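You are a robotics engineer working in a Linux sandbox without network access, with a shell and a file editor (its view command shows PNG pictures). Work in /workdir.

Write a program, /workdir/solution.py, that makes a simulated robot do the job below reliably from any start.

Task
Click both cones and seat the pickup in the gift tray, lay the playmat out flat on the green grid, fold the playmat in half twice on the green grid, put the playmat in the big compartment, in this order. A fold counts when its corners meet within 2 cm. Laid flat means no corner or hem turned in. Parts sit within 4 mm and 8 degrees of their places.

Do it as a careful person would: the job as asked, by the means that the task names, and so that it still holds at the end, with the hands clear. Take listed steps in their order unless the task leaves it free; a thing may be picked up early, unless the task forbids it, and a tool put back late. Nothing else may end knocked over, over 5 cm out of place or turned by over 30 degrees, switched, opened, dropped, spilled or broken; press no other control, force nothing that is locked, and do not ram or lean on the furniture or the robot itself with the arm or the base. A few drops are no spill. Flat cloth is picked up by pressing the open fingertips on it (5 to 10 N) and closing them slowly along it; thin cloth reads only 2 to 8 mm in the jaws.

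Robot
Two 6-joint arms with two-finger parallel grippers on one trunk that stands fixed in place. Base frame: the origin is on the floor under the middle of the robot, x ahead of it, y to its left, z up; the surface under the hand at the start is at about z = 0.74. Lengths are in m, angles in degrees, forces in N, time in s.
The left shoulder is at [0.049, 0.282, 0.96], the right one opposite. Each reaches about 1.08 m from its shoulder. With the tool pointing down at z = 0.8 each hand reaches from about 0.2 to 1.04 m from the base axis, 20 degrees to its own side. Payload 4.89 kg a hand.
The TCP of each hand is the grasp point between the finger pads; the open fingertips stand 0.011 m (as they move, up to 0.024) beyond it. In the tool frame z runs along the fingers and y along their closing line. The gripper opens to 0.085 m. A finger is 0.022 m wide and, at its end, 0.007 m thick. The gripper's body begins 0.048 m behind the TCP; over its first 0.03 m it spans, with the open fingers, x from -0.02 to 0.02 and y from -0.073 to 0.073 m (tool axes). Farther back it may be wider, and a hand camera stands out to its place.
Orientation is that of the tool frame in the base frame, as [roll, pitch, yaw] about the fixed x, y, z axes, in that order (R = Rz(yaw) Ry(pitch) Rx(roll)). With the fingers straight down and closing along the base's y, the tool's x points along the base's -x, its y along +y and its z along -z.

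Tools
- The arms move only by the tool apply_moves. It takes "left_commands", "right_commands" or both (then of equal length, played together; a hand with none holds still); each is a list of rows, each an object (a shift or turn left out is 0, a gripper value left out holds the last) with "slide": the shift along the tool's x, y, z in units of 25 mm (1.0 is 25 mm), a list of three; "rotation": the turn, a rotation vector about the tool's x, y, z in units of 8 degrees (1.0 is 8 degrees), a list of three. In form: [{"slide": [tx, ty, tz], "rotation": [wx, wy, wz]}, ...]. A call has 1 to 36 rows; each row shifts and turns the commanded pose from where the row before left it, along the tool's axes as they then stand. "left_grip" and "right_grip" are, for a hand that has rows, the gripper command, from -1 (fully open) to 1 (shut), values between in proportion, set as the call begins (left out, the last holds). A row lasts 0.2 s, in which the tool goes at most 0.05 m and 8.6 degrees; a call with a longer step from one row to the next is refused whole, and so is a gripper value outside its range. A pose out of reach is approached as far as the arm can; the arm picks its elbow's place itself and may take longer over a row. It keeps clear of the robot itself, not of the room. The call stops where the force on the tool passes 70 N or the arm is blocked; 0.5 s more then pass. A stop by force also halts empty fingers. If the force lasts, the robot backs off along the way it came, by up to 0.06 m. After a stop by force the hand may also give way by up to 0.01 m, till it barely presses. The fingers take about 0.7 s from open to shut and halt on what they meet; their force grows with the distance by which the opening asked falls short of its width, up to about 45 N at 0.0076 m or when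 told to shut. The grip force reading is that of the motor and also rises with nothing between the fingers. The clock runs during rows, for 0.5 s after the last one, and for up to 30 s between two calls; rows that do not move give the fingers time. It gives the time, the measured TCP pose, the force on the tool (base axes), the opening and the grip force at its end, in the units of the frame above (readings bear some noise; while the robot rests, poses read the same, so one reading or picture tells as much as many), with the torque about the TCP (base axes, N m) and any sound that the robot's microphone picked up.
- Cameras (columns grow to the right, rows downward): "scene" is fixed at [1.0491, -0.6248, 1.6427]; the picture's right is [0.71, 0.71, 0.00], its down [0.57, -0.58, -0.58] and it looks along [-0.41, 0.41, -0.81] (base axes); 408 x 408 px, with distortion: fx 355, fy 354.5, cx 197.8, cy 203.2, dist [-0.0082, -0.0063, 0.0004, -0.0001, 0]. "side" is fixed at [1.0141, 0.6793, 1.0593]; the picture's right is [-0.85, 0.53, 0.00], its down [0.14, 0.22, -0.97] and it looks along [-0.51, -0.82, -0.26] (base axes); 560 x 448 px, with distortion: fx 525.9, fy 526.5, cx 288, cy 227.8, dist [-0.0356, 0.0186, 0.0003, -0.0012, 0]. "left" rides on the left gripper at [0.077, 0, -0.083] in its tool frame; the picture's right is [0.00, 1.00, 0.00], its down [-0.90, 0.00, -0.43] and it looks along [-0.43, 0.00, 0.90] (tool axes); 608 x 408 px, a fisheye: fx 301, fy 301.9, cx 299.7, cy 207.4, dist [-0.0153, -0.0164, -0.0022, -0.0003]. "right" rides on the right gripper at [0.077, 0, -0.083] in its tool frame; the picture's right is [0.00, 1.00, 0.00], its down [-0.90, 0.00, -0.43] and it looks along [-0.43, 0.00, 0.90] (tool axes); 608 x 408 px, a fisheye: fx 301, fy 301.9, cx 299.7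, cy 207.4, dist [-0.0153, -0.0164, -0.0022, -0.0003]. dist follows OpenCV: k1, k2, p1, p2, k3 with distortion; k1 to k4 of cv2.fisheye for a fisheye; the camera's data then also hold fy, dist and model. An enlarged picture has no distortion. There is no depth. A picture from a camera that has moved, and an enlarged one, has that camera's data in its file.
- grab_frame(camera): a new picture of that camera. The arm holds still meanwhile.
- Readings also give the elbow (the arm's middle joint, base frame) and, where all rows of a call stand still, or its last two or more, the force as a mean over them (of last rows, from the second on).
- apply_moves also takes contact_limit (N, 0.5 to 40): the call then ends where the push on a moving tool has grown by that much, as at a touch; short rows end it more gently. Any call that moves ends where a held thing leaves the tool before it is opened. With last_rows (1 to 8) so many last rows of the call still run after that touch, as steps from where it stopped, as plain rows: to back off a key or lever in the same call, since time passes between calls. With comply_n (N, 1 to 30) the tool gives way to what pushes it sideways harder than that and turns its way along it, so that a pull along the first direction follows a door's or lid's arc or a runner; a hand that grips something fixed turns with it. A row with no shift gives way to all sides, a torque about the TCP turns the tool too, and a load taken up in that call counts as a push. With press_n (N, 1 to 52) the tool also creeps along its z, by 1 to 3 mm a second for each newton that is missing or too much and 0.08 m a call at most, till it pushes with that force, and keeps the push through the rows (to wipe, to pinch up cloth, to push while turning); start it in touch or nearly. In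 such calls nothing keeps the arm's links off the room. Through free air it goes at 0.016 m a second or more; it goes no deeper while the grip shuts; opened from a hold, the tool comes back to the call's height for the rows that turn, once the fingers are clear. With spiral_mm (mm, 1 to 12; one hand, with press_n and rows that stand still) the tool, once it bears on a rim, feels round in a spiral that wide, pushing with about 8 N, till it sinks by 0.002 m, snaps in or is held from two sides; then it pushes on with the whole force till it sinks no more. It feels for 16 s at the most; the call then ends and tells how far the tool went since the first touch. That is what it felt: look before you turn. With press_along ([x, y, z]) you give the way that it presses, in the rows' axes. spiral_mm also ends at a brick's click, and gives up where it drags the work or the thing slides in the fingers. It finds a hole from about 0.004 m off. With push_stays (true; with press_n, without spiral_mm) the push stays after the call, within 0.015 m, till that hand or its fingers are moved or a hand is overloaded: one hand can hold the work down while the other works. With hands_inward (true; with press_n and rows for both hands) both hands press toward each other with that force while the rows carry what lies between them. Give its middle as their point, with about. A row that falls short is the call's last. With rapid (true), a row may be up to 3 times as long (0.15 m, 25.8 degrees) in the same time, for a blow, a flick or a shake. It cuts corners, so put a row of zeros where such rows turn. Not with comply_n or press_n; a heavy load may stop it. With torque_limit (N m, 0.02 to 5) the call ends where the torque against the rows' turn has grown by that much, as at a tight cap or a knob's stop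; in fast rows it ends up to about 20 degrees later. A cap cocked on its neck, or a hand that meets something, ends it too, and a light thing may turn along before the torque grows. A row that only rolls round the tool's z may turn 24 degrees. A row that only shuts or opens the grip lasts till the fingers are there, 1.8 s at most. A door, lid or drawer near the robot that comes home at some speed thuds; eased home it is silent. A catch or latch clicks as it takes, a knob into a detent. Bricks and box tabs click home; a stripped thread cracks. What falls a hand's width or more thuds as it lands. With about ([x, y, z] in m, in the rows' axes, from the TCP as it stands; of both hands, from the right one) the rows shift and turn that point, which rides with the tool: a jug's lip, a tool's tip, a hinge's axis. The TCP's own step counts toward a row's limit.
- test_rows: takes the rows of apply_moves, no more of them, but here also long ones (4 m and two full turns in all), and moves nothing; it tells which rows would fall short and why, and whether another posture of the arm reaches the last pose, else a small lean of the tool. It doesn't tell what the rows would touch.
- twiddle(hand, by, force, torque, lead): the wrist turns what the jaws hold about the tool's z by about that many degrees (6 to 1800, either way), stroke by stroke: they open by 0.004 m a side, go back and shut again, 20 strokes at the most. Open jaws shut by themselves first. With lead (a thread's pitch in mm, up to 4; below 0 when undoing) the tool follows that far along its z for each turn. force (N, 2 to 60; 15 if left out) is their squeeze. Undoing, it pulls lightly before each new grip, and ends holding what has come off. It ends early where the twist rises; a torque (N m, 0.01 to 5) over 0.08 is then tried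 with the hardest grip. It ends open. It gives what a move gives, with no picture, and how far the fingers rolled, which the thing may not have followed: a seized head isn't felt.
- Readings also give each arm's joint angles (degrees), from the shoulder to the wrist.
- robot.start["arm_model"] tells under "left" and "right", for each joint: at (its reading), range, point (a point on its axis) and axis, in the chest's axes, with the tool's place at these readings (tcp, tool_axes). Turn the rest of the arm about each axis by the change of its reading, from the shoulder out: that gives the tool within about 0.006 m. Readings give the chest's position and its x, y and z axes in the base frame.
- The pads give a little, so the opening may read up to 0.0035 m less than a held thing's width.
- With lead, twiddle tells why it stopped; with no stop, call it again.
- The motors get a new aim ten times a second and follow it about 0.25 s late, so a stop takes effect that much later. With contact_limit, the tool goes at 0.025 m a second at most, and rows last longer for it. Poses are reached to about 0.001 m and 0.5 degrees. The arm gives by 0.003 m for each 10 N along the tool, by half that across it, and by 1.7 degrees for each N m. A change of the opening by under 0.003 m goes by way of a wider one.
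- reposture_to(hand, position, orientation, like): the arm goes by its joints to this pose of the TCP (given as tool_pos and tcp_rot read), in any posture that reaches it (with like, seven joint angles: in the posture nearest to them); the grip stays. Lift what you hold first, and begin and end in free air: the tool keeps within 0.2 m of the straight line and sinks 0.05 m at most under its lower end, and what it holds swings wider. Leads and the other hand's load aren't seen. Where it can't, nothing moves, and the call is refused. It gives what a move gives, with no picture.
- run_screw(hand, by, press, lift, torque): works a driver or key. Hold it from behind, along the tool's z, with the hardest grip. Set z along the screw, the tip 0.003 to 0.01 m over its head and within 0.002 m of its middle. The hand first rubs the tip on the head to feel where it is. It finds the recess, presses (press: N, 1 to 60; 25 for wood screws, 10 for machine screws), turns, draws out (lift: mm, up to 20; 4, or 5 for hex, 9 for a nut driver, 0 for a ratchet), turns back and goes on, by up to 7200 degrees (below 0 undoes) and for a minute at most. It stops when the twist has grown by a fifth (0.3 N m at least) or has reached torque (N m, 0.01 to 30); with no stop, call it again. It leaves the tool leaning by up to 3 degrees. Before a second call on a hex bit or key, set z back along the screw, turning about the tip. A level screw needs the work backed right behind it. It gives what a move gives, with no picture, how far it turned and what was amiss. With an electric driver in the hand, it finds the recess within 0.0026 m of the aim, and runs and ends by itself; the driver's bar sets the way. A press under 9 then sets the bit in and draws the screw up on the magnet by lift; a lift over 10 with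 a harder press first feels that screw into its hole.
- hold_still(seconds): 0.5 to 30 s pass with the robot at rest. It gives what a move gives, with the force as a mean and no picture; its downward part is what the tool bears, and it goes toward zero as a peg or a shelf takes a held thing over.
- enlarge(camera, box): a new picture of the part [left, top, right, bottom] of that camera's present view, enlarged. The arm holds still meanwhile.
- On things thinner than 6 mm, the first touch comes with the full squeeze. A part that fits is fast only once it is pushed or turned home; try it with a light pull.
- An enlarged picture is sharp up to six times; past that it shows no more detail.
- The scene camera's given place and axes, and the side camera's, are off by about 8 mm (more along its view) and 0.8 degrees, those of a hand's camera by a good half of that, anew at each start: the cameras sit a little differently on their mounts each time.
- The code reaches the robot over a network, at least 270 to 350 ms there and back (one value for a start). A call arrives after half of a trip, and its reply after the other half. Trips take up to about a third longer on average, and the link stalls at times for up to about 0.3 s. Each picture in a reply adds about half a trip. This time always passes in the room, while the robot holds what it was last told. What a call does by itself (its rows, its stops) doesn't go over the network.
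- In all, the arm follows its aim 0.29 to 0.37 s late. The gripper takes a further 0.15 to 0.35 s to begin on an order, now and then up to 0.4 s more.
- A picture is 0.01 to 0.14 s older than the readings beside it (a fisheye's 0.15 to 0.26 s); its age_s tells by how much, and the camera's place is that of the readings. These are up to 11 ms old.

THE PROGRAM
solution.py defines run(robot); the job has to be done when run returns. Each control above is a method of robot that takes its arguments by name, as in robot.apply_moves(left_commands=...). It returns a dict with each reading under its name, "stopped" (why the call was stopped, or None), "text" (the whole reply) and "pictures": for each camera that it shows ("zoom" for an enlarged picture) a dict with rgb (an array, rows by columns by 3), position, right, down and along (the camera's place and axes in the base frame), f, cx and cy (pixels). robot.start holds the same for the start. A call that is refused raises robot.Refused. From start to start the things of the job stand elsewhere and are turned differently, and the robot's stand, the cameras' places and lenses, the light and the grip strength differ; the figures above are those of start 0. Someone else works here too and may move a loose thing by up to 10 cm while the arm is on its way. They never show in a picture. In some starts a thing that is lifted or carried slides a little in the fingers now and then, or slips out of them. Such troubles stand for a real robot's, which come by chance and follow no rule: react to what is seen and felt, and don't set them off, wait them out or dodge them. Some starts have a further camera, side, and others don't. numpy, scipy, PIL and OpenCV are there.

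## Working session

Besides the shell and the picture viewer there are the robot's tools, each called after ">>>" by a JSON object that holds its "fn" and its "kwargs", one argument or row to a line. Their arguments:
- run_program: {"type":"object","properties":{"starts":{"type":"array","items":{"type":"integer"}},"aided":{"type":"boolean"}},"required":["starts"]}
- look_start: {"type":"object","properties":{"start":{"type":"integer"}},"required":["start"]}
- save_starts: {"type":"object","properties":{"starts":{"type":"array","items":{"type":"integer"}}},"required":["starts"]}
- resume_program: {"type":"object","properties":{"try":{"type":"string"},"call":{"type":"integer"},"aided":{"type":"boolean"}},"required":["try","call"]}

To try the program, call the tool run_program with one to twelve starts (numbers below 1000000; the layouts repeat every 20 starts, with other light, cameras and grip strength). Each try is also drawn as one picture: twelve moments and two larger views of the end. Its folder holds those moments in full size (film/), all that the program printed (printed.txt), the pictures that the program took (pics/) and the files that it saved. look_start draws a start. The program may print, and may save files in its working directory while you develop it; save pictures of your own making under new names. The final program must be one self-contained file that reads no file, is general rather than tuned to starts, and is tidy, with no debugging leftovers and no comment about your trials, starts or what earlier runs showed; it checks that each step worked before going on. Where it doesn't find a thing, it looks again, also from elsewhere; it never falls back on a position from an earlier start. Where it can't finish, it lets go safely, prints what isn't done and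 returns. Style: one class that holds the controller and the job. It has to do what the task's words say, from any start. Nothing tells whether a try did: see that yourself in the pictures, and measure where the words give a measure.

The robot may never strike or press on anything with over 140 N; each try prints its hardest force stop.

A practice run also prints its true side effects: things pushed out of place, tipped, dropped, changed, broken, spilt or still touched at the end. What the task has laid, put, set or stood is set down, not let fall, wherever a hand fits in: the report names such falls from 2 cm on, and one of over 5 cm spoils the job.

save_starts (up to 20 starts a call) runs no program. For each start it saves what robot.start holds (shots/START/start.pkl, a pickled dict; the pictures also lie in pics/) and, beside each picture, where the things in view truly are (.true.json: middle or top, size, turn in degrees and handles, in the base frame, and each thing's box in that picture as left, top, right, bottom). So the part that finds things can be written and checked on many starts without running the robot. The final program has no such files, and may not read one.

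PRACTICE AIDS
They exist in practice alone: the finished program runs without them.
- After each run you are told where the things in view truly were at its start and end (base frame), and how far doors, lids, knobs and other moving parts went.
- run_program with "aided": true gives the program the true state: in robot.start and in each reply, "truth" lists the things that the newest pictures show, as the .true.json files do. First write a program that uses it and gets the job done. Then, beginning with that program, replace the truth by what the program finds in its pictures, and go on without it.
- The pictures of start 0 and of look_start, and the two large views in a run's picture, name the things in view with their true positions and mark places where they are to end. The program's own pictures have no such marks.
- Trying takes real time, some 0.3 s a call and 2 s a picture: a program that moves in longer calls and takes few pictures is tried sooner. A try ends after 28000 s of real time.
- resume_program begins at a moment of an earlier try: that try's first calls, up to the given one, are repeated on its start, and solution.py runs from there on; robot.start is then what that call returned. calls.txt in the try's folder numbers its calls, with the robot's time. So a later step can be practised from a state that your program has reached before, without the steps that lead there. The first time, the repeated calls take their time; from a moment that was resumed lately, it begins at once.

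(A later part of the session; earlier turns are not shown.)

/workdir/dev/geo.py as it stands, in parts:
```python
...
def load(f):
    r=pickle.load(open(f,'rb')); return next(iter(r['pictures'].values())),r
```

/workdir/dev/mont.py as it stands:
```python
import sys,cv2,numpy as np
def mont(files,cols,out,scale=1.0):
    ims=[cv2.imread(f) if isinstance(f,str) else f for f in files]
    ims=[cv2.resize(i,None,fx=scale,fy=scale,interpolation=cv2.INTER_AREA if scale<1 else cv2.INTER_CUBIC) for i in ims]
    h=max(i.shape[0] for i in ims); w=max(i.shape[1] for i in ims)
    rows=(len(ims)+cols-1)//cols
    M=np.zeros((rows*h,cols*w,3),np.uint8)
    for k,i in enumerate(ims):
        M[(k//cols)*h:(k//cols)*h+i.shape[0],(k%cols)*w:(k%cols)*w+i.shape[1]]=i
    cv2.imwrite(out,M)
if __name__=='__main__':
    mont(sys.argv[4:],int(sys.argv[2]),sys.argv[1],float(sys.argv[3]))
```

View /workdir/view/m.png

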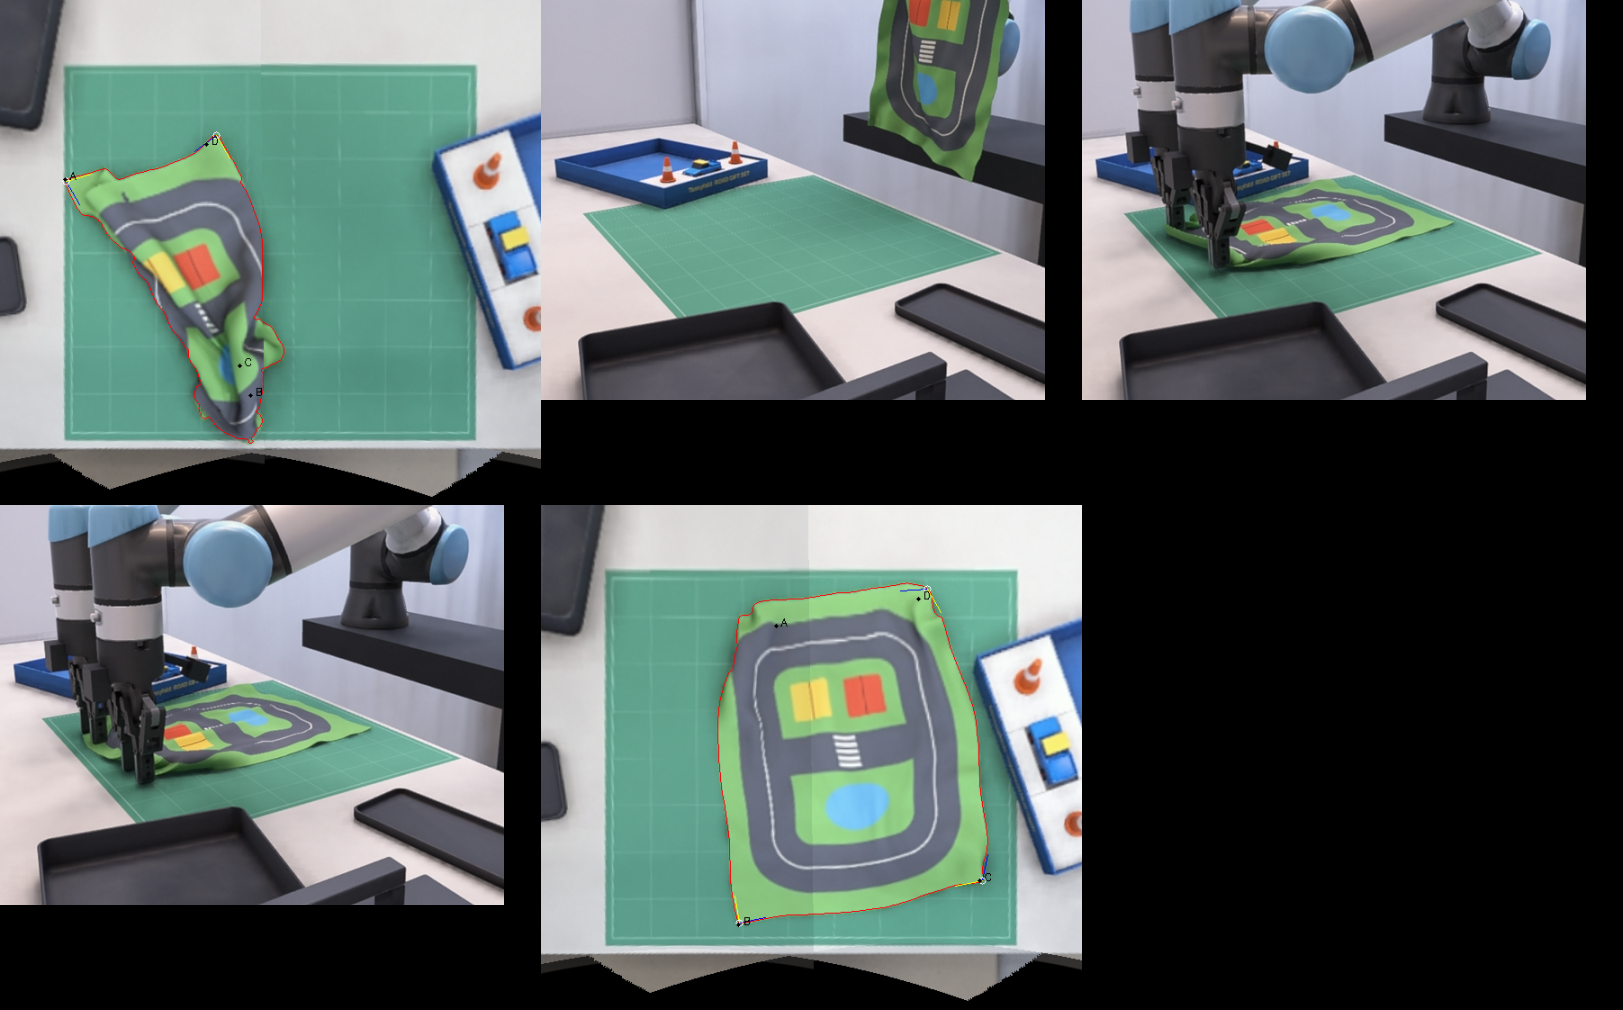

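```bash
cd /workdir; for r in 021 025 026 027 028; do echo == $r; cut -c1-230 runs/${r}_start0/printed.txt | grep -v pressed; done; cd runs; python3 ../dev/mont.py /workdir/view/m.png 4 0.8 021_start0/x_c3.png 025_start0/x_g5.png 026_start0/x_h5.png 028_start0/x_p4.png 027_start0/x_c1.png 027_start0/x_c3.png 027_start0/x_c4.png 027_start0/x_g5.png
```

```text
== 021
195.7 pinch shut left [0.6837, 0.055, 0.7654, -30.0002, -0.1866, -0.1232] F [-0.3, -1.1, 8.6] w 0.0018 gf 44.8 []
195.7 pinch shut right [0.7443, -0.0747, 0.7654, 82.1997, 0.2837, -0.1398] F [-1.9, 1.3, 7.9] w 0.0018 gf 43.9 []
195.7 call 4 pic 0 c0left {'top_z': 0.779, 'own_corners': [[0.682, 0.056, 0.742], [0.512, -0.104, 0.741], [0.55, -0.212, 0.741], [0.745, -0.076, 0.741]], 'lies_open': 0.46}
195.7 call 5 pic 0 c0right {'top_z': 0.779, 'own_corners': [[0.682, 0.056, 0.742], [0.512, -0.104, 0.741], [0.55, -0.212, 0.741], [0.745, -0.076, 0.741]], 'lies_open': 0.46}
200.7 up left [0.4493, 0.0136, 1.135, -44.6999, -0.0007, 0.1414] F [0.5, 0.2, 0.5] w 0.0018 gf 45.3 []
200.7 up right [0.4482, -0.1965, 1.1327, 44.9, -0.0706, 0.0708] F [0.4, 0.4, -0.5] w 0.0018 gf 43.8 []
202.9 stretch left [0.4497, 0.0387, 1.1385, -44.8003, -0.2833, 0.1404] F [-0.7, -2.4, -0.6] w 0.0018 gf 44.3 ["stopped in row 1 (left hand): the force on the tool changed by as much as was asked; the commanded pose now lies on the
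202.9 stretch right [0.4496, -0.2176, 1.137, 45.0, 0.0707, 0.0707] F [-1.1, 3.7, 0.1] w 0.0022 gf 43.8 ["stopped in row 1 (left hand): the force on the tool changed by as much as was asked; the commanded pose now lies on the row's
202.9 call 8 pic 0 c1 {'top_z': 1.124, 'own_corners': [[0.449, 0.04, 1.115], [0.439, 0.009, 0.786], [0.424, -0.265, 0.799], [0.45, -0.223, 1.107]], 'lies_open': 0.13}
209.7 call 10 pic 0 c2 {'top_z': 0.76, 'own_corners': [[0.76, 0.04, 0.749], [0.445, 0.042, 0.75], [0.428, -0.241, 0.744], [0.76, -0.221, 0.741]], 'lies_open': 0.98}
216.3 call 15 pic 2 c3 {'top_z': 0.753, 'own_corners': [[0.783, 0.058, 0.741], [0.448, 0.043, 0.75], [0.432, -0.24, 0.744], [0.782, -0.223, 0.741]], 'lies_open': 0.97}
== 025
229.9 pinch shut left [0.6084, 0.0329, 0.7663, 89.6998, -0.099, 0.2005] F [-1.3, 0.1, 6.1] w 0.004 gf 16.3 []
229.9 pinch shut right [0.6077, -0.2212, 0.7714, 89.7997, 0.0986, -0.4003] F [0.3, 2.3, 7.2] w 0.003 gf 44.7 []
ok True None [ 0.607  0.034  0.946 90.2   -0.2   -0.001] [ 0.609 -0.221  0.947 89.901  0.201  0.3  ]
232.4 call 5 pic 0 g0 {'top_z': 0.935, 'own_corners': [[0.596, 0.057, 0.761], [0.584, 0.041, 0.785], [0.599, -0.237, 0.762], [0.603, -0.228, 0.769]], 'lies_open': 0.07}
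ok True None [ 0.706  0.042  0.946  0.3   -0.101  0.199] [ 0.453  0.041  0.948  0.2   -0.102  0.5  ]
236.8 call 7 pic 0 g1 {'top_z': 0.935, 'own_corners': [[0.729, 0.035, 0.76], [0.718, 0.053, 0.784], [0.438, 0.049, 0.761], [0.443, 0.045, 0.77]], 'lies_open': 0.08}
ok True None [ 0.708 -0.06   0.868 -0.1   -0.3    0.001] [ 0.454 -0.059  0.868 -0.1   -0.3    0.101]
240.1 call 9 pic 0 g2 {'top_z': 0.856, 'own_corners': [[0.733, 0.018, 0.742], [0.719, 0.014, 0.752], [0.443, 0.039, 0.741], [0.453, 0.003, 0.748]], 'lies_open': 0.29}
ok True None [ 0.708 -0.179  0.772 -0.1   -0.2   -0.1  ] [ 0.455 -0.179  0.772 -0.1   -0.1    0.1  ]
243.4 call 11 pic 0 g3 {'top_z': 0.761, 'own_corners': [[0.734, -0.025, 0.744], [0.722, -0.042, 0.752], [0.436, -0.028, 0.741], [0.455, -0.047, 0.743]], 'lies_open': 0.48}
247.1 call 14 pic 0 g4 {'top_z': 0.764, 'own_corners': [[0.734, -0.025, 0.744], [0.722, -0.041, 0.752], [0.438, -0.024, 0.741], [0.456, -0.043, 0.744]], 'lies_open': 0.5}
250.8 call 17 pic 2 g5 {'top_z': 0.764, 'own_corners': [[0.734, -0.025, 0.744], [0.722, -0.041, 0.752], [0.438, -0.024, 0.741], [0.456, -0.043, 0.744]], 'lies_open': 0.5}
== 026
261.1 call 4 pic 0 h0 {'top_z': 0.764, 'own_corners': [[0.734, -0.025, 0.743], [0.732, -0.031, 0.744], [0.438, -0.024, 0.741], [0.456, -0.043, 0.744]], 'lies_open': 0.5}
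265.6 call 7 pic 0 h1 {'top_z': 0.764, 'own_corners': [[0.735, -0.026, 0.744], [0.729, -0.034, 0.751], [0.438, -0.024, 0.741], [0.456, -0.043, 0.744]], 'lies_open': 0.5}
279.1 pinch shut left [0.5885, -0.0365, 0.7666, -90.0013, 0.5, -0.3] F [0.9, 0.1, 9.9] w 0.0042 gf 45.4 []
279.1 pinch shut right [0.5912, -0.174, 0.7658, 90.0, -0.2, 0.0] F [-0.3, 1.8, 8.8] w 0.0042 gf 7.2 []
281.2 call 12 pic 0 h2 {'top_z': 0.801, 'own_corners': [[0.697, -0.036, 0.744], [0.686, -0.042, 0.751], [0.466, -0.022, 0.741], [0.48, -0.045, 0.744]], 'lies_open': 0.4}
283.8 call 14 pic 0 h3 {'top_z': 0.912, 'own_corners': [[0.6, -0.035, 0.766], [0.606, -0.043, 0.781], [0.586, -0.024, 0.763], [0.584, -0.045, 0.769]], 'lies_open': 0.09}
292.3 call 18 pic 0 h4 {'top_z': 0.775, 'own_corners': [[0.566, -0.04, 0.741], [0.585, -0.045, 0.741], [0.558, -0.02, 0.741], [0.573, -0.049, 0.747]], 'lies_open': 0.28}
296.6 call 21 pic 2 h5 {'top_z': 0.775, 'own_corners': [[0.566, -0.04, 0.741], [0.585, -0.045, 0.741], [0.558, -0.02, 0.741], [0.573, -0.049, 0.747]], 'lies_open': 0.28}
{'AB': 20, 'AC': 22, 'AD': 13, 'BC': 37, 'BD': 14, 'CD': 33}
== 027
201.6 pinch shut left [0.693, 0.0332, 0.7658, 19.2, -0.1889, -0.0658] F [0.2, -1.1, 8.1] w 0.0023 gf 8.8 []
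203.4 call 6 pic 0 c0 {'top_z': 0.779, 'own_corners': [[0.69, 0.136, 0.752], [0.517, -0.071, 0.741], [0.541, -0.211, 0.741], [0.767, -0.033, 0.741]], 'lies_open': 0.52}
213.0 shut right [0.7318, -0.0029, 0.7667, 40.1, 0.0644, -0.0765] F [1.1, -0.1, 0.0] w 0.0 gf 34.3 []
223.1 stretch left [0.4497, 0.1132, 1.16, -0.1, -0.0003, -0.2] F [0.0, -0.4, 0.0] w 0.0023 gf 8.3 []
223.1 stretch right [0.4503, -0.2874, 1.1596, 0.2, 0.0007, -0.2] F [1.1, 0.0, 0.4] w 0.0 gf 33.7 []
223.1 call 12 pic 0 c1 {'top_z': 1.146, 'own_corners': [[0.476, 0.118, 1.122], [0.423, 0.152, 0.837], [0.411, 0.098, 0.741], [0.413, 0.074, 0.911]], 'lies_open': 0.11}
229.8 call 14 pic 0 c2 {'top_z': 0.764, 'own_corners': [[0.783, 0.131, 0.747], [0.439, 0.166, 0.751], [0.344, 0.091, 0.712], [0.553, 0.079, 0.741]], 'lies_open': 0.44}
233.6 call 17 pic 0 c3 {'top_z': 0.765, 'own_corners': [[0.78, 0.15, 0.741], [0.439, 0.166, 0.751], [0.343, 0.09, 0.712], [0.553, 0.079, 0.741]], 'lies_open': 0.45}
237.1 call 20 pic 2 c4 {'top_z': 0.765, 'own_corners': [[0.78, 0.15, 0.741], [0.439, 0.166, 0.751], [0.343, 0.09, 0.712], [0.553, 0.079, 0.741]], 'lies_open': 0.45}
251.1 pinch shut left [0.5938, 0.1603, 0.7705, 21.3695, -1.8174, -2.2149] F [-9.2, 19.6, 6.4] w 0.0027 gf 18.4 []
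251.1 pinch shut right [0.4638, 0.0893, 0.7666, 22.4214, 3.5024, 0.6874] F [8.8, -18.1, 6.5] w 0.0018 gf 44.5 []
NOT ok stopped in row 5 (left hand): the arm was blocked (hand on the other arm); the commanded pose is now the measured one [ 0.596  0.156  0.822 19.672 -4.095 -2.208] [ 0.462  0.091  0.821 21.673  3.328  2.184]
252.8 call 25 pic 2 g0 {'top_z': 0.817, 'own_corners': [[0.764, 0.154, 0.741], [0.48, 0.144, 0.752], [0.36, 0.138, 0.738], [0.546, 0.115, 0.741]], 'lies_open': 0.31}
NOT ok None [ 0.653  0.041  0.948  5.703 -1.323  0.169] [ 0.515 -0.002  0.947 13.198  2.411  0.668]
NOT ok None [ 0.653  0.041  0.947  5.899 -1.084 -0.213] [ 0.514 -0.001  0.945 11.004  2.296  0.243]
265.0 call 32 pic 4 g5 {'top_z': 0.799, 'own_corners': [[0.709, 0.104, 0.741], [0.482, 0.059, 0.742], [0.403, -0.025, 0.741], [0.612, 0.04, 0.743]], 'lies_open': 0.29}
{'AB': 231, 'AC': 332, 'AD': 116, 'BC': 115, 'BD': 131, 'CD': 219}
== 028
310.0 pinch shut right [0.7034, -0.1069, 0.7672, 90.3003, 0.0984, 0.3005] F [1.3, 0.9, 10.9] w 0.0031 gf 44.8 []
313.4 call 6 pic 0 p0 {'top_z': 0.978, 'own_corners': [[0.628, -0.035, 0.827], [0.633, -0.039, 0.846], [0.592, -0.029, 0.822], [0.598, -0.057, 0.832]], 'lies_open': 0.09}
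{'AB': 20, 'AC': 37, 'AD': 38, 'BC': 49, 'BD': 42, 'CD': 30}
313.4 call 7 pic 0 p1 {'top_z': 0.978, 'own_corners': [[0.629, -0.035, 0.827], [0.633, -0.039, 0.846], [0.594, -0.028, 0.822], [0.599, -0.057, 0.832]], 'lies_open': 0.09}
322.4 call 10 pic 0 p2 {'top_z': 0.78, 'own_corners': [[0.57, -0.431, 0.745], [0.594, -0.43, 0.745], [0.556, -0.439, 0.745], [0.586, -0.458, 0.751]], 'lies_open': 0.25}
326.2 call 13 pic 0 p3 {'top_z': 0.771, 'own_corners': [[0.571, -0.431, 0.745], [0.594, -0.43, 0.745], [0.557, -0.439, 0.745], [0.586, -0.458, 0.751]], 'lies_open': 0.27}
{'AB': 23, 'AC': 16, 'AD': 31, 'BC': 38, 'BD': 30, 'CD': 35}
```

View /workdir/view/m.png

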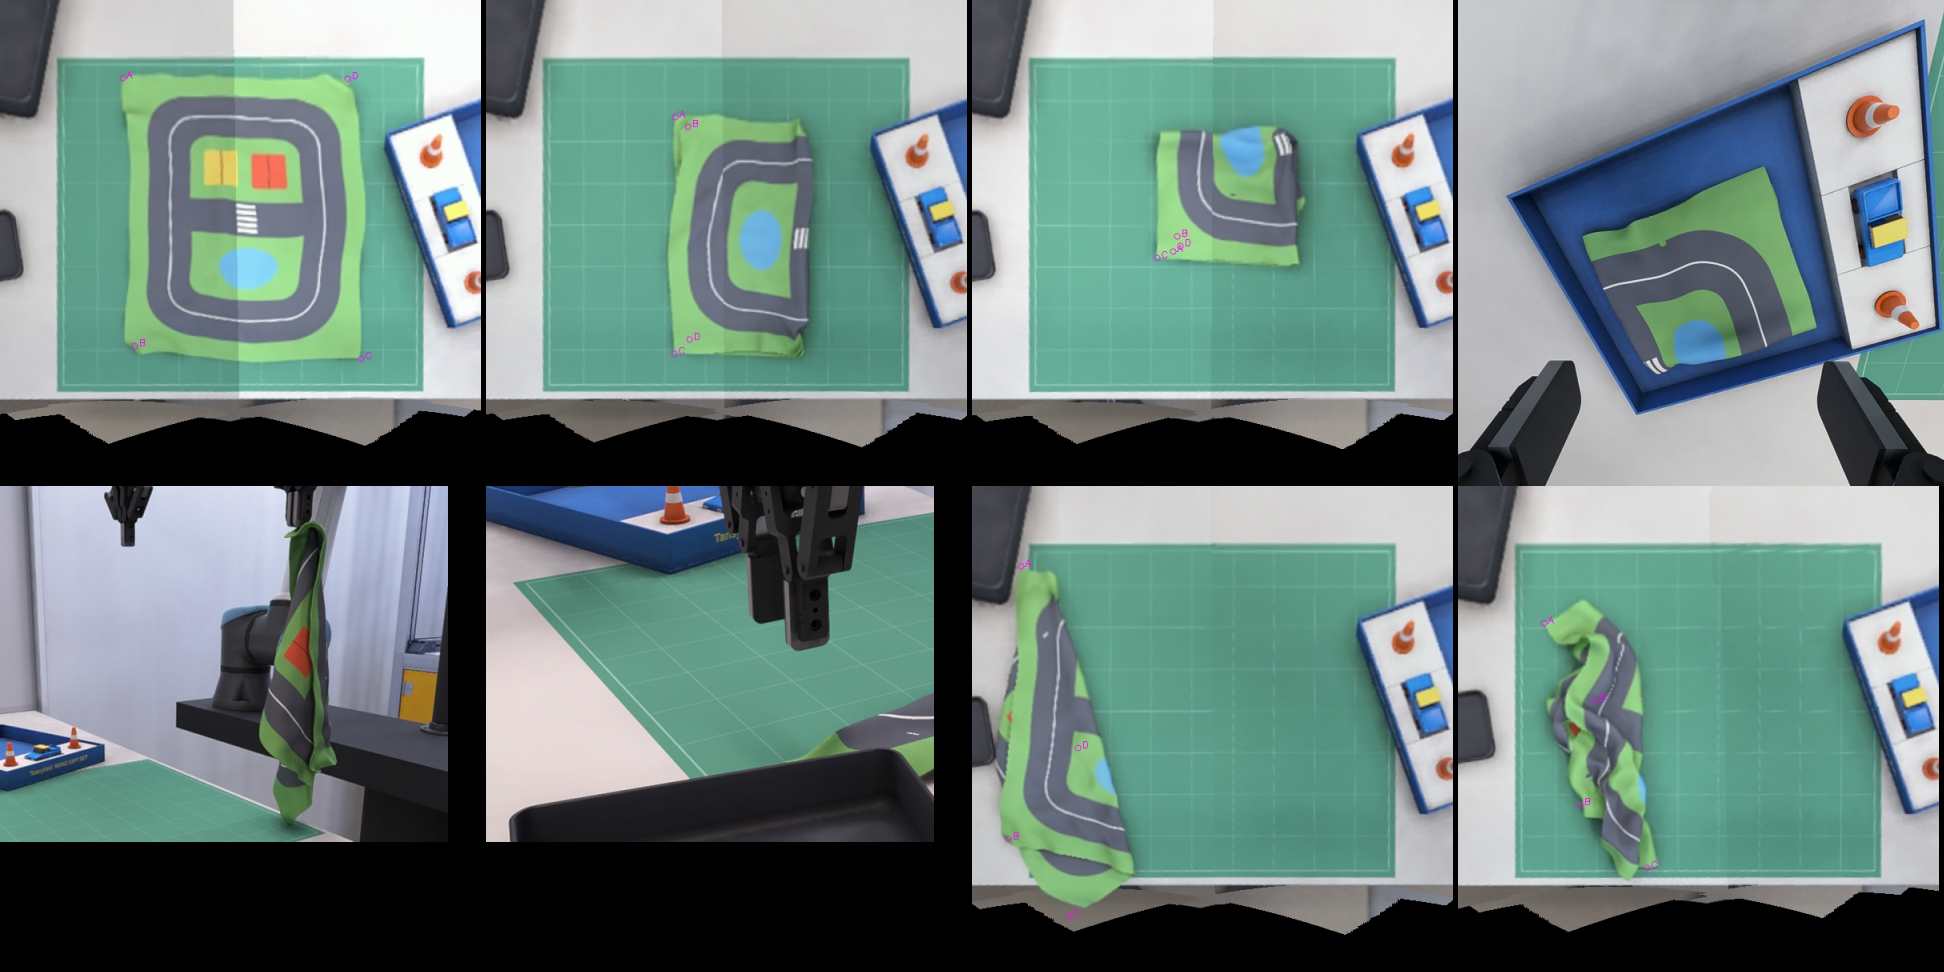

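```bash
cd /workdir; ls shots/0 shots/0/pics; python3 -c "
import json,glob
t=json.load(open(glob.glob('shots/12/pics/*scene*.true.json')[0]))
for x in (t if isinstance(t,list) else t['things']): print(x)
"; cat dev/summ.py; cat runs/009_start12/printed.txt | tail -30 | cut -c1-250
```

```text
shots/0:
pics
start.pkl

shots/0/pics:
000_left.json
000_left.png
000_left.true.json
000_right.json
000_right.png
000_right.true.json
000_scene.json
000_scene.png
000_scene.true.json
000_side.json
000_side.png
000_side.true.json
{'name': 'gift tray', 'centre': [0.577, -0.056, 0.76], 'size': [0.24, 0.31, 0.041], 'yaw': -171.0, 'tilt': 0, 'foot_top_z': [0.74, 0.781], 'box': [65, 185, 232, 342]}
{'name': 'mini pickup', 'centre': [0.403, 0.363, 0.753], 'size': [0.066, 0.032, 0.027], 'yaw': 52.0, 'tilt': 0, 'foot_top_z': [0.74, 0.767], 'box': [231, 129, 254, 143]}
{'name': 'traffic cone', 'centre': [0.502, 0.209, 0.76], 'size': [0.025, 0.025, 0.04], 'yaw': 74.0, 'tilt': 0, 'foot_top_z': [0.74, 0.78], 'box': [215, 176, 225, 190]}
{'name': 'traffic cone', 'centre': [0.377, 0.188, 0.76], 'size': [0.025, 0.025, 0.04], 'yaw': 119.0, 'tilt': 0, 'foot_top_z': [0.74, 0.78], 'box': [184, 150, 193, 163]}
{'name': 'playmat', 'centre': [0.707, 0.317, 0.76], 'corners': [[0.618, 0.253, 0.775], [0.775, 0.219, 0.775], [0.801, 0.379, 0.748], [0.652, 0.422, 0.745]], 'top_z': 0.789, 'own_corners': [[0.652, 0.422, 0.745], [0.64, 0.244, 0.746], [0.762, 0.212, 0.778], [0.781, 0.4, 0.745]], 'lies_open': 0.29, 'box': [263, 184, 347, 256]}
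{'name': 'green grid', 'top': [0.55, 0.01, 0.74], 'size': [0.46, 0.42], 'yaw': 90.0}
{'name': 'big compartment', 'top': [0.584, -0.094, 0.744], 'size': [0.234, 0.227], 'yaw': -171.0}
{'name': 'toy tray', 'centre': [0.522, 0.356, 0.746], 'size': [0.21, 0.085, 0.012], 'yaw': -96.0, 'tilt': 0, 'foot_top_z': [0.74, 0.752], 'box': [229, 140, 306, 190]}
{'name': 'red plug', 'centre': [0.495, 0.582, 0.746], 'size': [0.013, 0.013, 0.053], 'yaw': 0.0, 'tilt': 90, 'foot_top_z': [0.738, 0.754], 'box': [312, 120, 326, 128]}
{'name': 'yellow plug', 'centre': [0.395, 0.577, 0.746], 'size': [0.013, 0.013, 0.053], 'yaw': 0.0, 'tilt': 90, 'foot_top_z': [0.738, 0.754], 'box': [289, 101, 302, 109]}
{'name': 'black plug', 'centre': [0.445, 0.625, 0.746], 'size': [0.013, 0.013, 0.048], 'yaw': 0.0, 'tilt': 90, 'foot_top_z': [0.738, 0.754], 'box': [311, 104, 325, 112]}
{'name': 'green plug', 'centre': [0.545, 0.607, 0.746], 'size': [0.013, 0.013, 0.053], 'yaw': 0.0, 'tilt': 90, 'foot_top_z': [0.738, 0.754], 'box': [330, 126, 345, 135]}
{'name': 'mat tray', 'centre': [0.706, 0.32, 0.757], 'size': [0.19, 0.19, 0.035], 'yaw': -99.0, 'tilt': 0, 'foot_top_z': [0.74, 0.775], 'box': [254, 173, 359, 262]}
{'name': 'supply switch', 'centre': [0.691, 0.67, 0.815], 'handles': [[0.691, 0.67, 0.819]], 'moves': 'turns', 'axis': [0.0, -1.0, 0.0], 'pivot': [0.69, 0.67, 0.812], 'now': -12.0, 'shut_open': [-12.0, 12.0], 'box': [394, 130, 407, 142]}
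import json,pickle,glob
for s in range(20):
    d=pickle.load(open(f'shots/{s}/start.pkl','rb'))
    th={}
    for f in sorted(glob.glob(f'shots/{s}/pics/*.true.json')):
        for t in json.load(open(f))['things']:
            key=(t['name'],tuple(t.get('centre',t.get('top'))))
            th[key]=t
    print('---',s,d['left_tool_pos'],d['right_tool_pos'],d['chest position'],list(d['pictures']), d['pictures']['scene']['position'], d['pictures']['scene']['rgb'].shape, d['pictures']['left']['rgb'].shape, d['pictures']['left']['f'],d['pictures']['left']['model'])
    for k,t in sorted(th.items()):
        if 'plug' in k[0] or 'switch' in k[0]: continue
        print('   ',k,t.get('size'),t.get('yaw'),t.get('tilt'),t.get('lies_open',''),t.get('top_z',''))
38.2 held [-0.0031  0.0005  0.039 ] [-0.0029  0.0005  0.039 ] [-0.  -0.3  0. ] 0.00018
45.1 touch -0.0111 left [0.6349, 0.0691, 0.8201, 20.1003, 0.197, -0.2474] F [-0.2, -1.2, 1.6] w 0.0141 gf 41.8 ["stopped in row 5 (left hand): the force on the tool changed by as much as was asked; the commanded pose now lies on the row's line, as fa
50.4 spiral -0.0002 left [0.6324, 0.069, 0.8092, 20.1005, 0.5978, 0.1123] F [-0.1, -0.2, 0.8] w 0.0141 gf 41.9 ['the left tool went since the first touch: [-0.0024, -0.0002, -0.0106]', 'heard: snap', 'stopped in row 3 (left hand): it sank and bears a
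56.2 insert [  0.5779  -0.0547 189.6387] 14 17 1.0
56.2 see cone [0.6358 0.0709 0.7701] 0.0 4e-05
56.2 seated cone [-0.0019  0.0003] 0
60.4 see cone [0.3776 0.1881 0.7397] 0.0 8e-05
66.9 grasp left [0.3778, 0.1888, 0.7759, 0.0002, 0.1, -0.2] F [-0.1, 0.0, -0.2] w 0.0152 gf 41.8 []
68.7 held [ 0.0004 -0.0007  0.0359] [0.0007 0.0003 0.0359] [-0.   1.3  0. ] 0.00014
72.0 insert [  0.5779  -0.0543 189.5057] 5 19 0.79
74.2 held [0.0007 0.0003 0.0359] [0.0007 0.0003 0.0359] [-0.   0.6  0. ] 0.00015
80.9 touch -0.0107 left [0.4796, 0.0439, 0.8166, 0.0004, -0.1, 0.5] F [0.8, -0.3, 0.2] w 0.0152 gf 41.7 ["stopped in row 4 (left hand): the force on the tool changed by as much as was asked; the commanded pose now lies on the row's line, as far along
86.8 spiral -0.0001 left [0.4815, 0.0449, 0.806, -0.0, -0.0, 0.1] F [0.6, 0.8, 1.7] w 0.0152 gf 42.1 ['the left tool went since the first touch: [0.0022, 0.0009, -0.0106]', 'heard: snap', 'stopped in row 3 (left hand): it sank and bears again, or is 
91.9 insert [  0.5771  -0.0542 189.5903] 14 21 1.0
91.9 see cone [0.4814 0.0453 0.7702] 0.0 4e-05
91.9 seated cone [0.0022 0.0009] 0
96.2 see pickup [0.4025 0.3636 0.7422] -128.4 0.00042
101.7 see pickup [0.4037 0.3622 0.7394] -127.7 0.00023
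108.4 grasp left [0.4038, 0.364, 0.7761, -127.8003, 0.1661, 0.3774] F [0.8, 0.4, 0.6] w 0.0 gf 33.6 []
116.6 spot pickup [   0.409    0.287 -128.049] 0.002
120.3 see pickup [0.4089 0.2881 0.7418] -128.2 0.00043
125.9 see pickup [0.41   0.2867 0.7394] -127.6 0.00024
133.2 grasp left [0.4092, 0.2874, 0.777, -127.6, -0.0792, 0.061] F [0.8, -1.1, 0.7] w 0.0287 gf 41.8 []
134.9 held [0.0003 0.0011 0.037 ] [0.0007 0.0004 0.037 ] [-0.   0.1  0. ] 0.00018
143.4 insert [  0.5769  -0.0543 189.592 ] 8 16 0.88
145.6 held [0.0007 0.0004 0.037 ] [0.0012 0.0007 0.037 ] [-0.   0.5 -0. ] 0.00024
152.9 touch 0.0080 left [0.5569, 0.0576, 0.799, 9.9, 0.0172, -0.0985] F [0.3, 0.0, 0.8] w 0.0287 gf 41.8 ["stopped in row 6 (left hand): the force on the tool changed by as much as was asked; the commanded pose now lies on the row's line, as far alon
158.0 insert [  0.5768  -0.0541 189.6654] 14 21 1.0
158.0 see pickup [0.5555 0.0578 0.762 ] 9.7 0.00023
158.0 seated pickup [-0.0022  0.    ] 0.0
```

```bash
cd /workdir; cat > dev/summ2.py <<'E'
import json,pickle,glob,numpy as np
def rect(c,s,y):
    a=np.radians(y); R=np.array([[np.cos(a),np.sin(a)],[-np.sin(a),np.cos(a)]])
    return np.array(c[:2])+(np.array([[-1,-1],[1,-1],[1,1],[-1,1]])*np.array(s[:2])/2)@R
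names=set()
for s in range(20):
    th={}
    for f in sorted(glob.glob(f'shots/{s}/pics/*.true.json')):
        for t in json.load(open(f))['things']: th[t['name']]=t; names.add(t['name'])
    g=np.array(th['green grid']['top'][:2]); t=th['gift tray']; m=th['mat tray']; k=th['toy tray']
    r=rect(t['centre'],t['size'],t['yaw'])-g
    print(s,'grid',g,'tray',(np.array(t['centre'][:2])-g).round(2),t['yaw'],'ymax %.2f xmin %.2f'%(r[:,1].max(),r[:,0].min()),'| mat tray',(np.array(m['centre'][:2])-g).round(2),m['yaw'],'ymin %.2f'%(rect(m['centre'],m['size'],m['yaw'])-g)[:,1].min(),'| toy',(np.array(k['centre'][:2])-g).round(2),k['yaw'],'ymin %.2f'%(rect(k['centre'],k['size'],k['yaw'])-g)[:,1].min(), 'side' in pickle.load(open(f'shots/{s}/start.pkl','rb'))['pictures'])
print(names)
E
python3 dev/summ2.py; python3 dev/mont.py view/m.png 4 1.0 shots/{0,5,6,8,11,12,14,15}/pics/000_scene.png
```

```text
0 grid [ 0.6  -0.09] tray [ 0.04 -0.37] -161.0 ymax -0.18 xmin -0.13 | mat tray [0.24 0.33] -101.0 ymin 0.22 | toy [-0.04  0.38] -81.0 ymin 0.27 True
1 grid [ 0.7  -0.09] tray [ 0.04 -0.37] -163.0 ymax -0.19 xmin -0.12 | mat tray [0.14 0.31] -106.0 ymin 0.20 | toy [-0.04  0.34] -88.0 ymin 0.24 True
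2 grid [ 0.6  -0.09] tray [ 0.03 -0.34] -109.0 ymax -0.18 xmin -0.16 | mat tray [0.23 0.31] -91.0 ymin 0.21 | toy [-0.04  0.25] -90.0 ymin 0.15 True
3 grid [0.7  0.01] tray [ 0.02 -0.31] 165.0 ymax -0.13 xmin -0.14 | mat tray [0.13 0.33] -85.0 ymin 0.23 | toy [-0.06  0.38] -89.0 ymin 0.28 True
4 grid [0.6  0.01] tray [-0.   -0.49] -149.0 ymax -0.30 xmin -0.18 | mat tray [0.18 0.32] -90.0 ymin 0.23 | toy [-0.09  0.37] -70.0 ymin 0.26 True
5 grid [0.55 0.01] tray [-0.02 -0.26] 43.0 ymax -0.07 xmin -0.21 | mat tray [0.19 0.28] -125.0 ymin 0.15 | toy [-0.05  0.34] -84.0 ymin 0.24 True
6 grid [ 0.65 -0.04] tray [ 0.03 -0.21] -31.0 ymax -0.02 xmin -0.15 | mat tray [0.21 0.32] -96.0 ymin 0.21 | toy [-0.05  0.37] -78.0 ymin 0.26 True
7 grid [ 0.65 -0.14] tray [ 0.   -0.24] 20.0 ymax -0.06 xmin -0.16 | mat tray [0.21 0.29] -110.0 ymin 0.16 | toy [-0.01  0.38] -86.0 ymin 0.27 True
8 grid [ 0.6  -0.09] tray [-0.   -0.12] -105.0 ymax 0.04 xmin -0.18 | mat tray [0.22 0.33] -83.0 ymin 0.22 | toy [-0.01  0.34] -90.0 ymin 0.23 True
9 grid [ 0.55 -0.04] tray [ 0.05 -0.48] -143.0 ymax -0.28 xmin -0.14 | mat tray [0.23 0.3 ] -61.0 ymin 0.17 | toy [-0.03  0.32] -99.0 ymin 0.21 True
10 grid [0.65 0.01] tray [ 0.   -0.32] -24.0 ymax -0.13 xmin -0.17 | mat tray [0.21 0.27] -74.0 ymin 0.15 | toy [-0.05  0.31] -70.0 ymin 0.20 True
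11 grid [ 0.7  -0.04] tray [-0.06 -0.11] 164.0 ymax 0.07 xmin -0.22 | mat tray [0.22 0.27] -109.0 ymin 0.15 | toy [-0.02  0.37] -85.0 ymin 0.26 True
12 grid [0.55 0.01] tray [ 0.03 -0.07] -171.0 ymax 0.11 xmin -0.12 | mat tray [0.16 0.31] -99.0 ymin 0.20 | toy [-0.03  0.35] -96.0 ymin 0.24 True
13 grid [ 0.6  -0.14] tray [ 0.08 -0.34] -108.0 ymax -0.17 xmin -0.11 | mat tray [0.15 0.29] -99.0 ymin 0.18 | toy [-0.06  0.3 ] -87.0 ymin 0.20 True
14 grid [0.7  0.01] tray [-0.05 -0.24] 6.0 ymax -0.07 xmin -0.19 | mat tray [0.21 0.32] -79.0 ymin 0.21 | toy [-0.06  0.24] -79.0 ymin 0.13 True
15 grid [0.65 0.06] tray [-0.04 -0.2 ] 7.0 ymax -0.03 xmin -0.17 | mat tray [0.14 0.3 ] -74.0 ymin 0.19 | toy [-0.04  0.34] -90.0 ymin 0.24 True
16 grid [0.65 0.01] tray [ 0.01 -0.21] -171.0 ymax -0.03 xmin -0.14 | mat tray [0.24 0.28] -73.0 ymin 0.16 | toy [-0.02  0.34] -81.0 ymin 0.22 True
17 grid [ 0.7  -0.04] tray [ 0.09 -0.35] -103.0 ymax -0.20 xmin -0.09 | mat tray [0.15 0.27] -75.0 ymin 0.15 | toy [-0.03  0.35] -91.0 ymin 0.24 True
18 grid [ 0.55 -0.09] tray [ 0.02 -0.42] -77.0 ymax -0.27 xmin -0.16 | mat tray [0.17 0.28] -76.0 ymin 0.16 | toy [-0.05  0.37] -74.0 ymin 0.26 True
19 grid [ 0.7  -0.09] tray [ 0.03 -0.39] -173.0 ymax -0.23 xmin -0.11 | mat tray [0.19 0.3 ] -116.0 ymin 0.17 | toy [-0.03  0.38] -80.0 ymin 0.27 True
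{'black plug', 'big compartment', 'green plug', 'red plug', 'supply switch', 'toy tray', 'green grid', 'mat tray', 'yellow plug', 'playmat', 'mini pickup', 'gift tray', 'traffic cone'}
```

View /workdir/view/m.png

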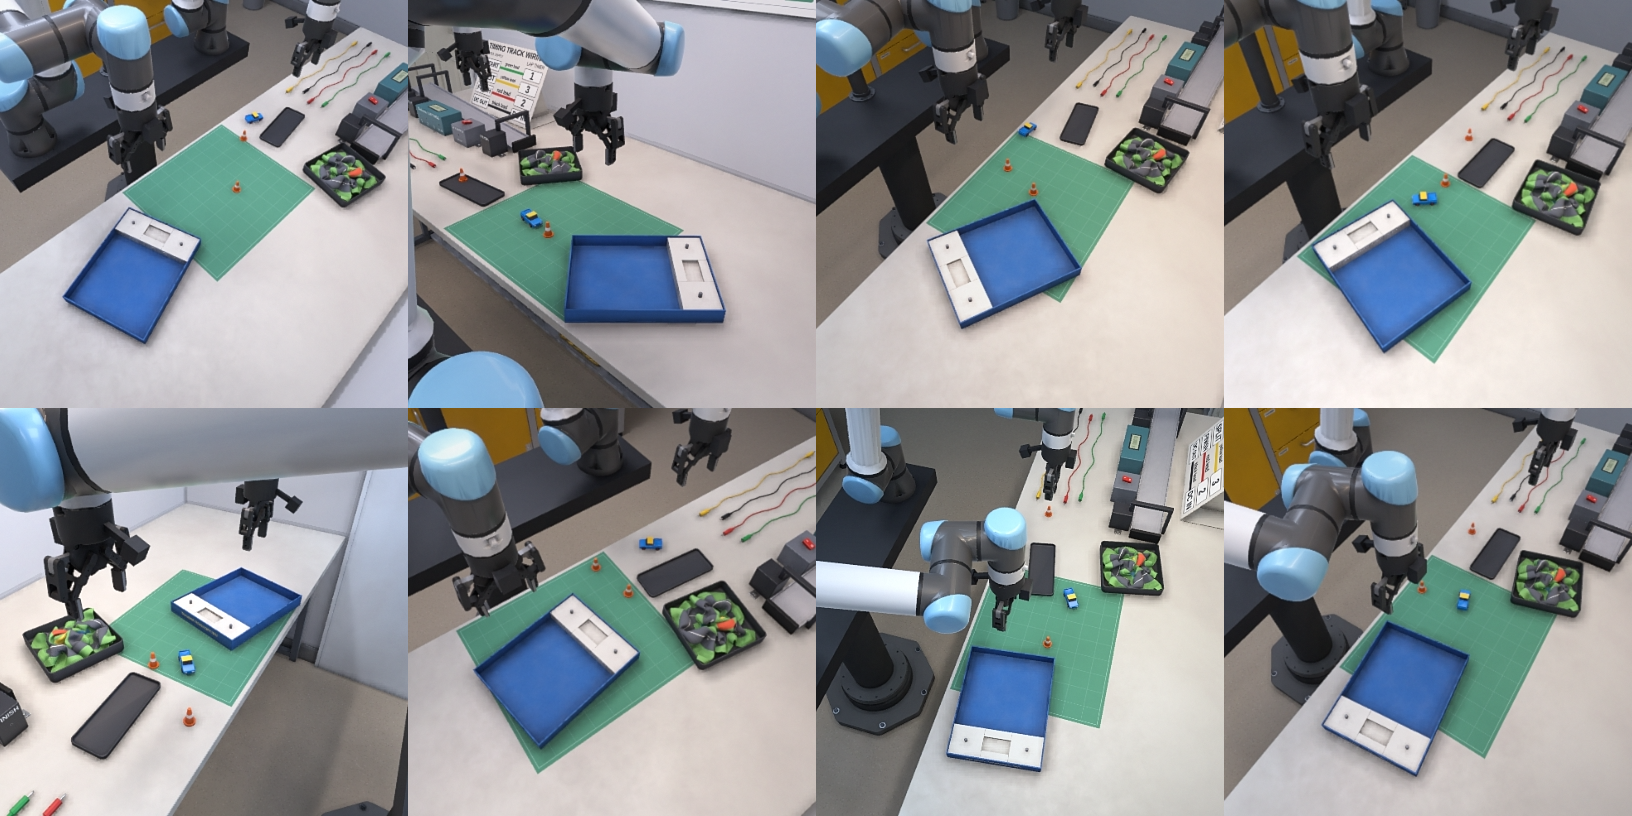

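```bash
cd /workdir/runs; ls 022_start0 024_start0 021_start0 | grep x_; python3 ../dev/mont.py /workdir/view/m.png 4 0.75 022_start0/x_k[0-5].png 021_start0/x_c0left.png 021_start0/x_c0right.png
```

```text
x_c0left.png
x_c0right.png
x_c1.png
x_c2.png
x_c3.png
x_k0.png
x_k1.png
x_k2.png
x_k3.png
x_k4.png
x_k5.png
x_f0.png
x_f1.png
x_f2.png
x_f3.png
x_f4.png
```

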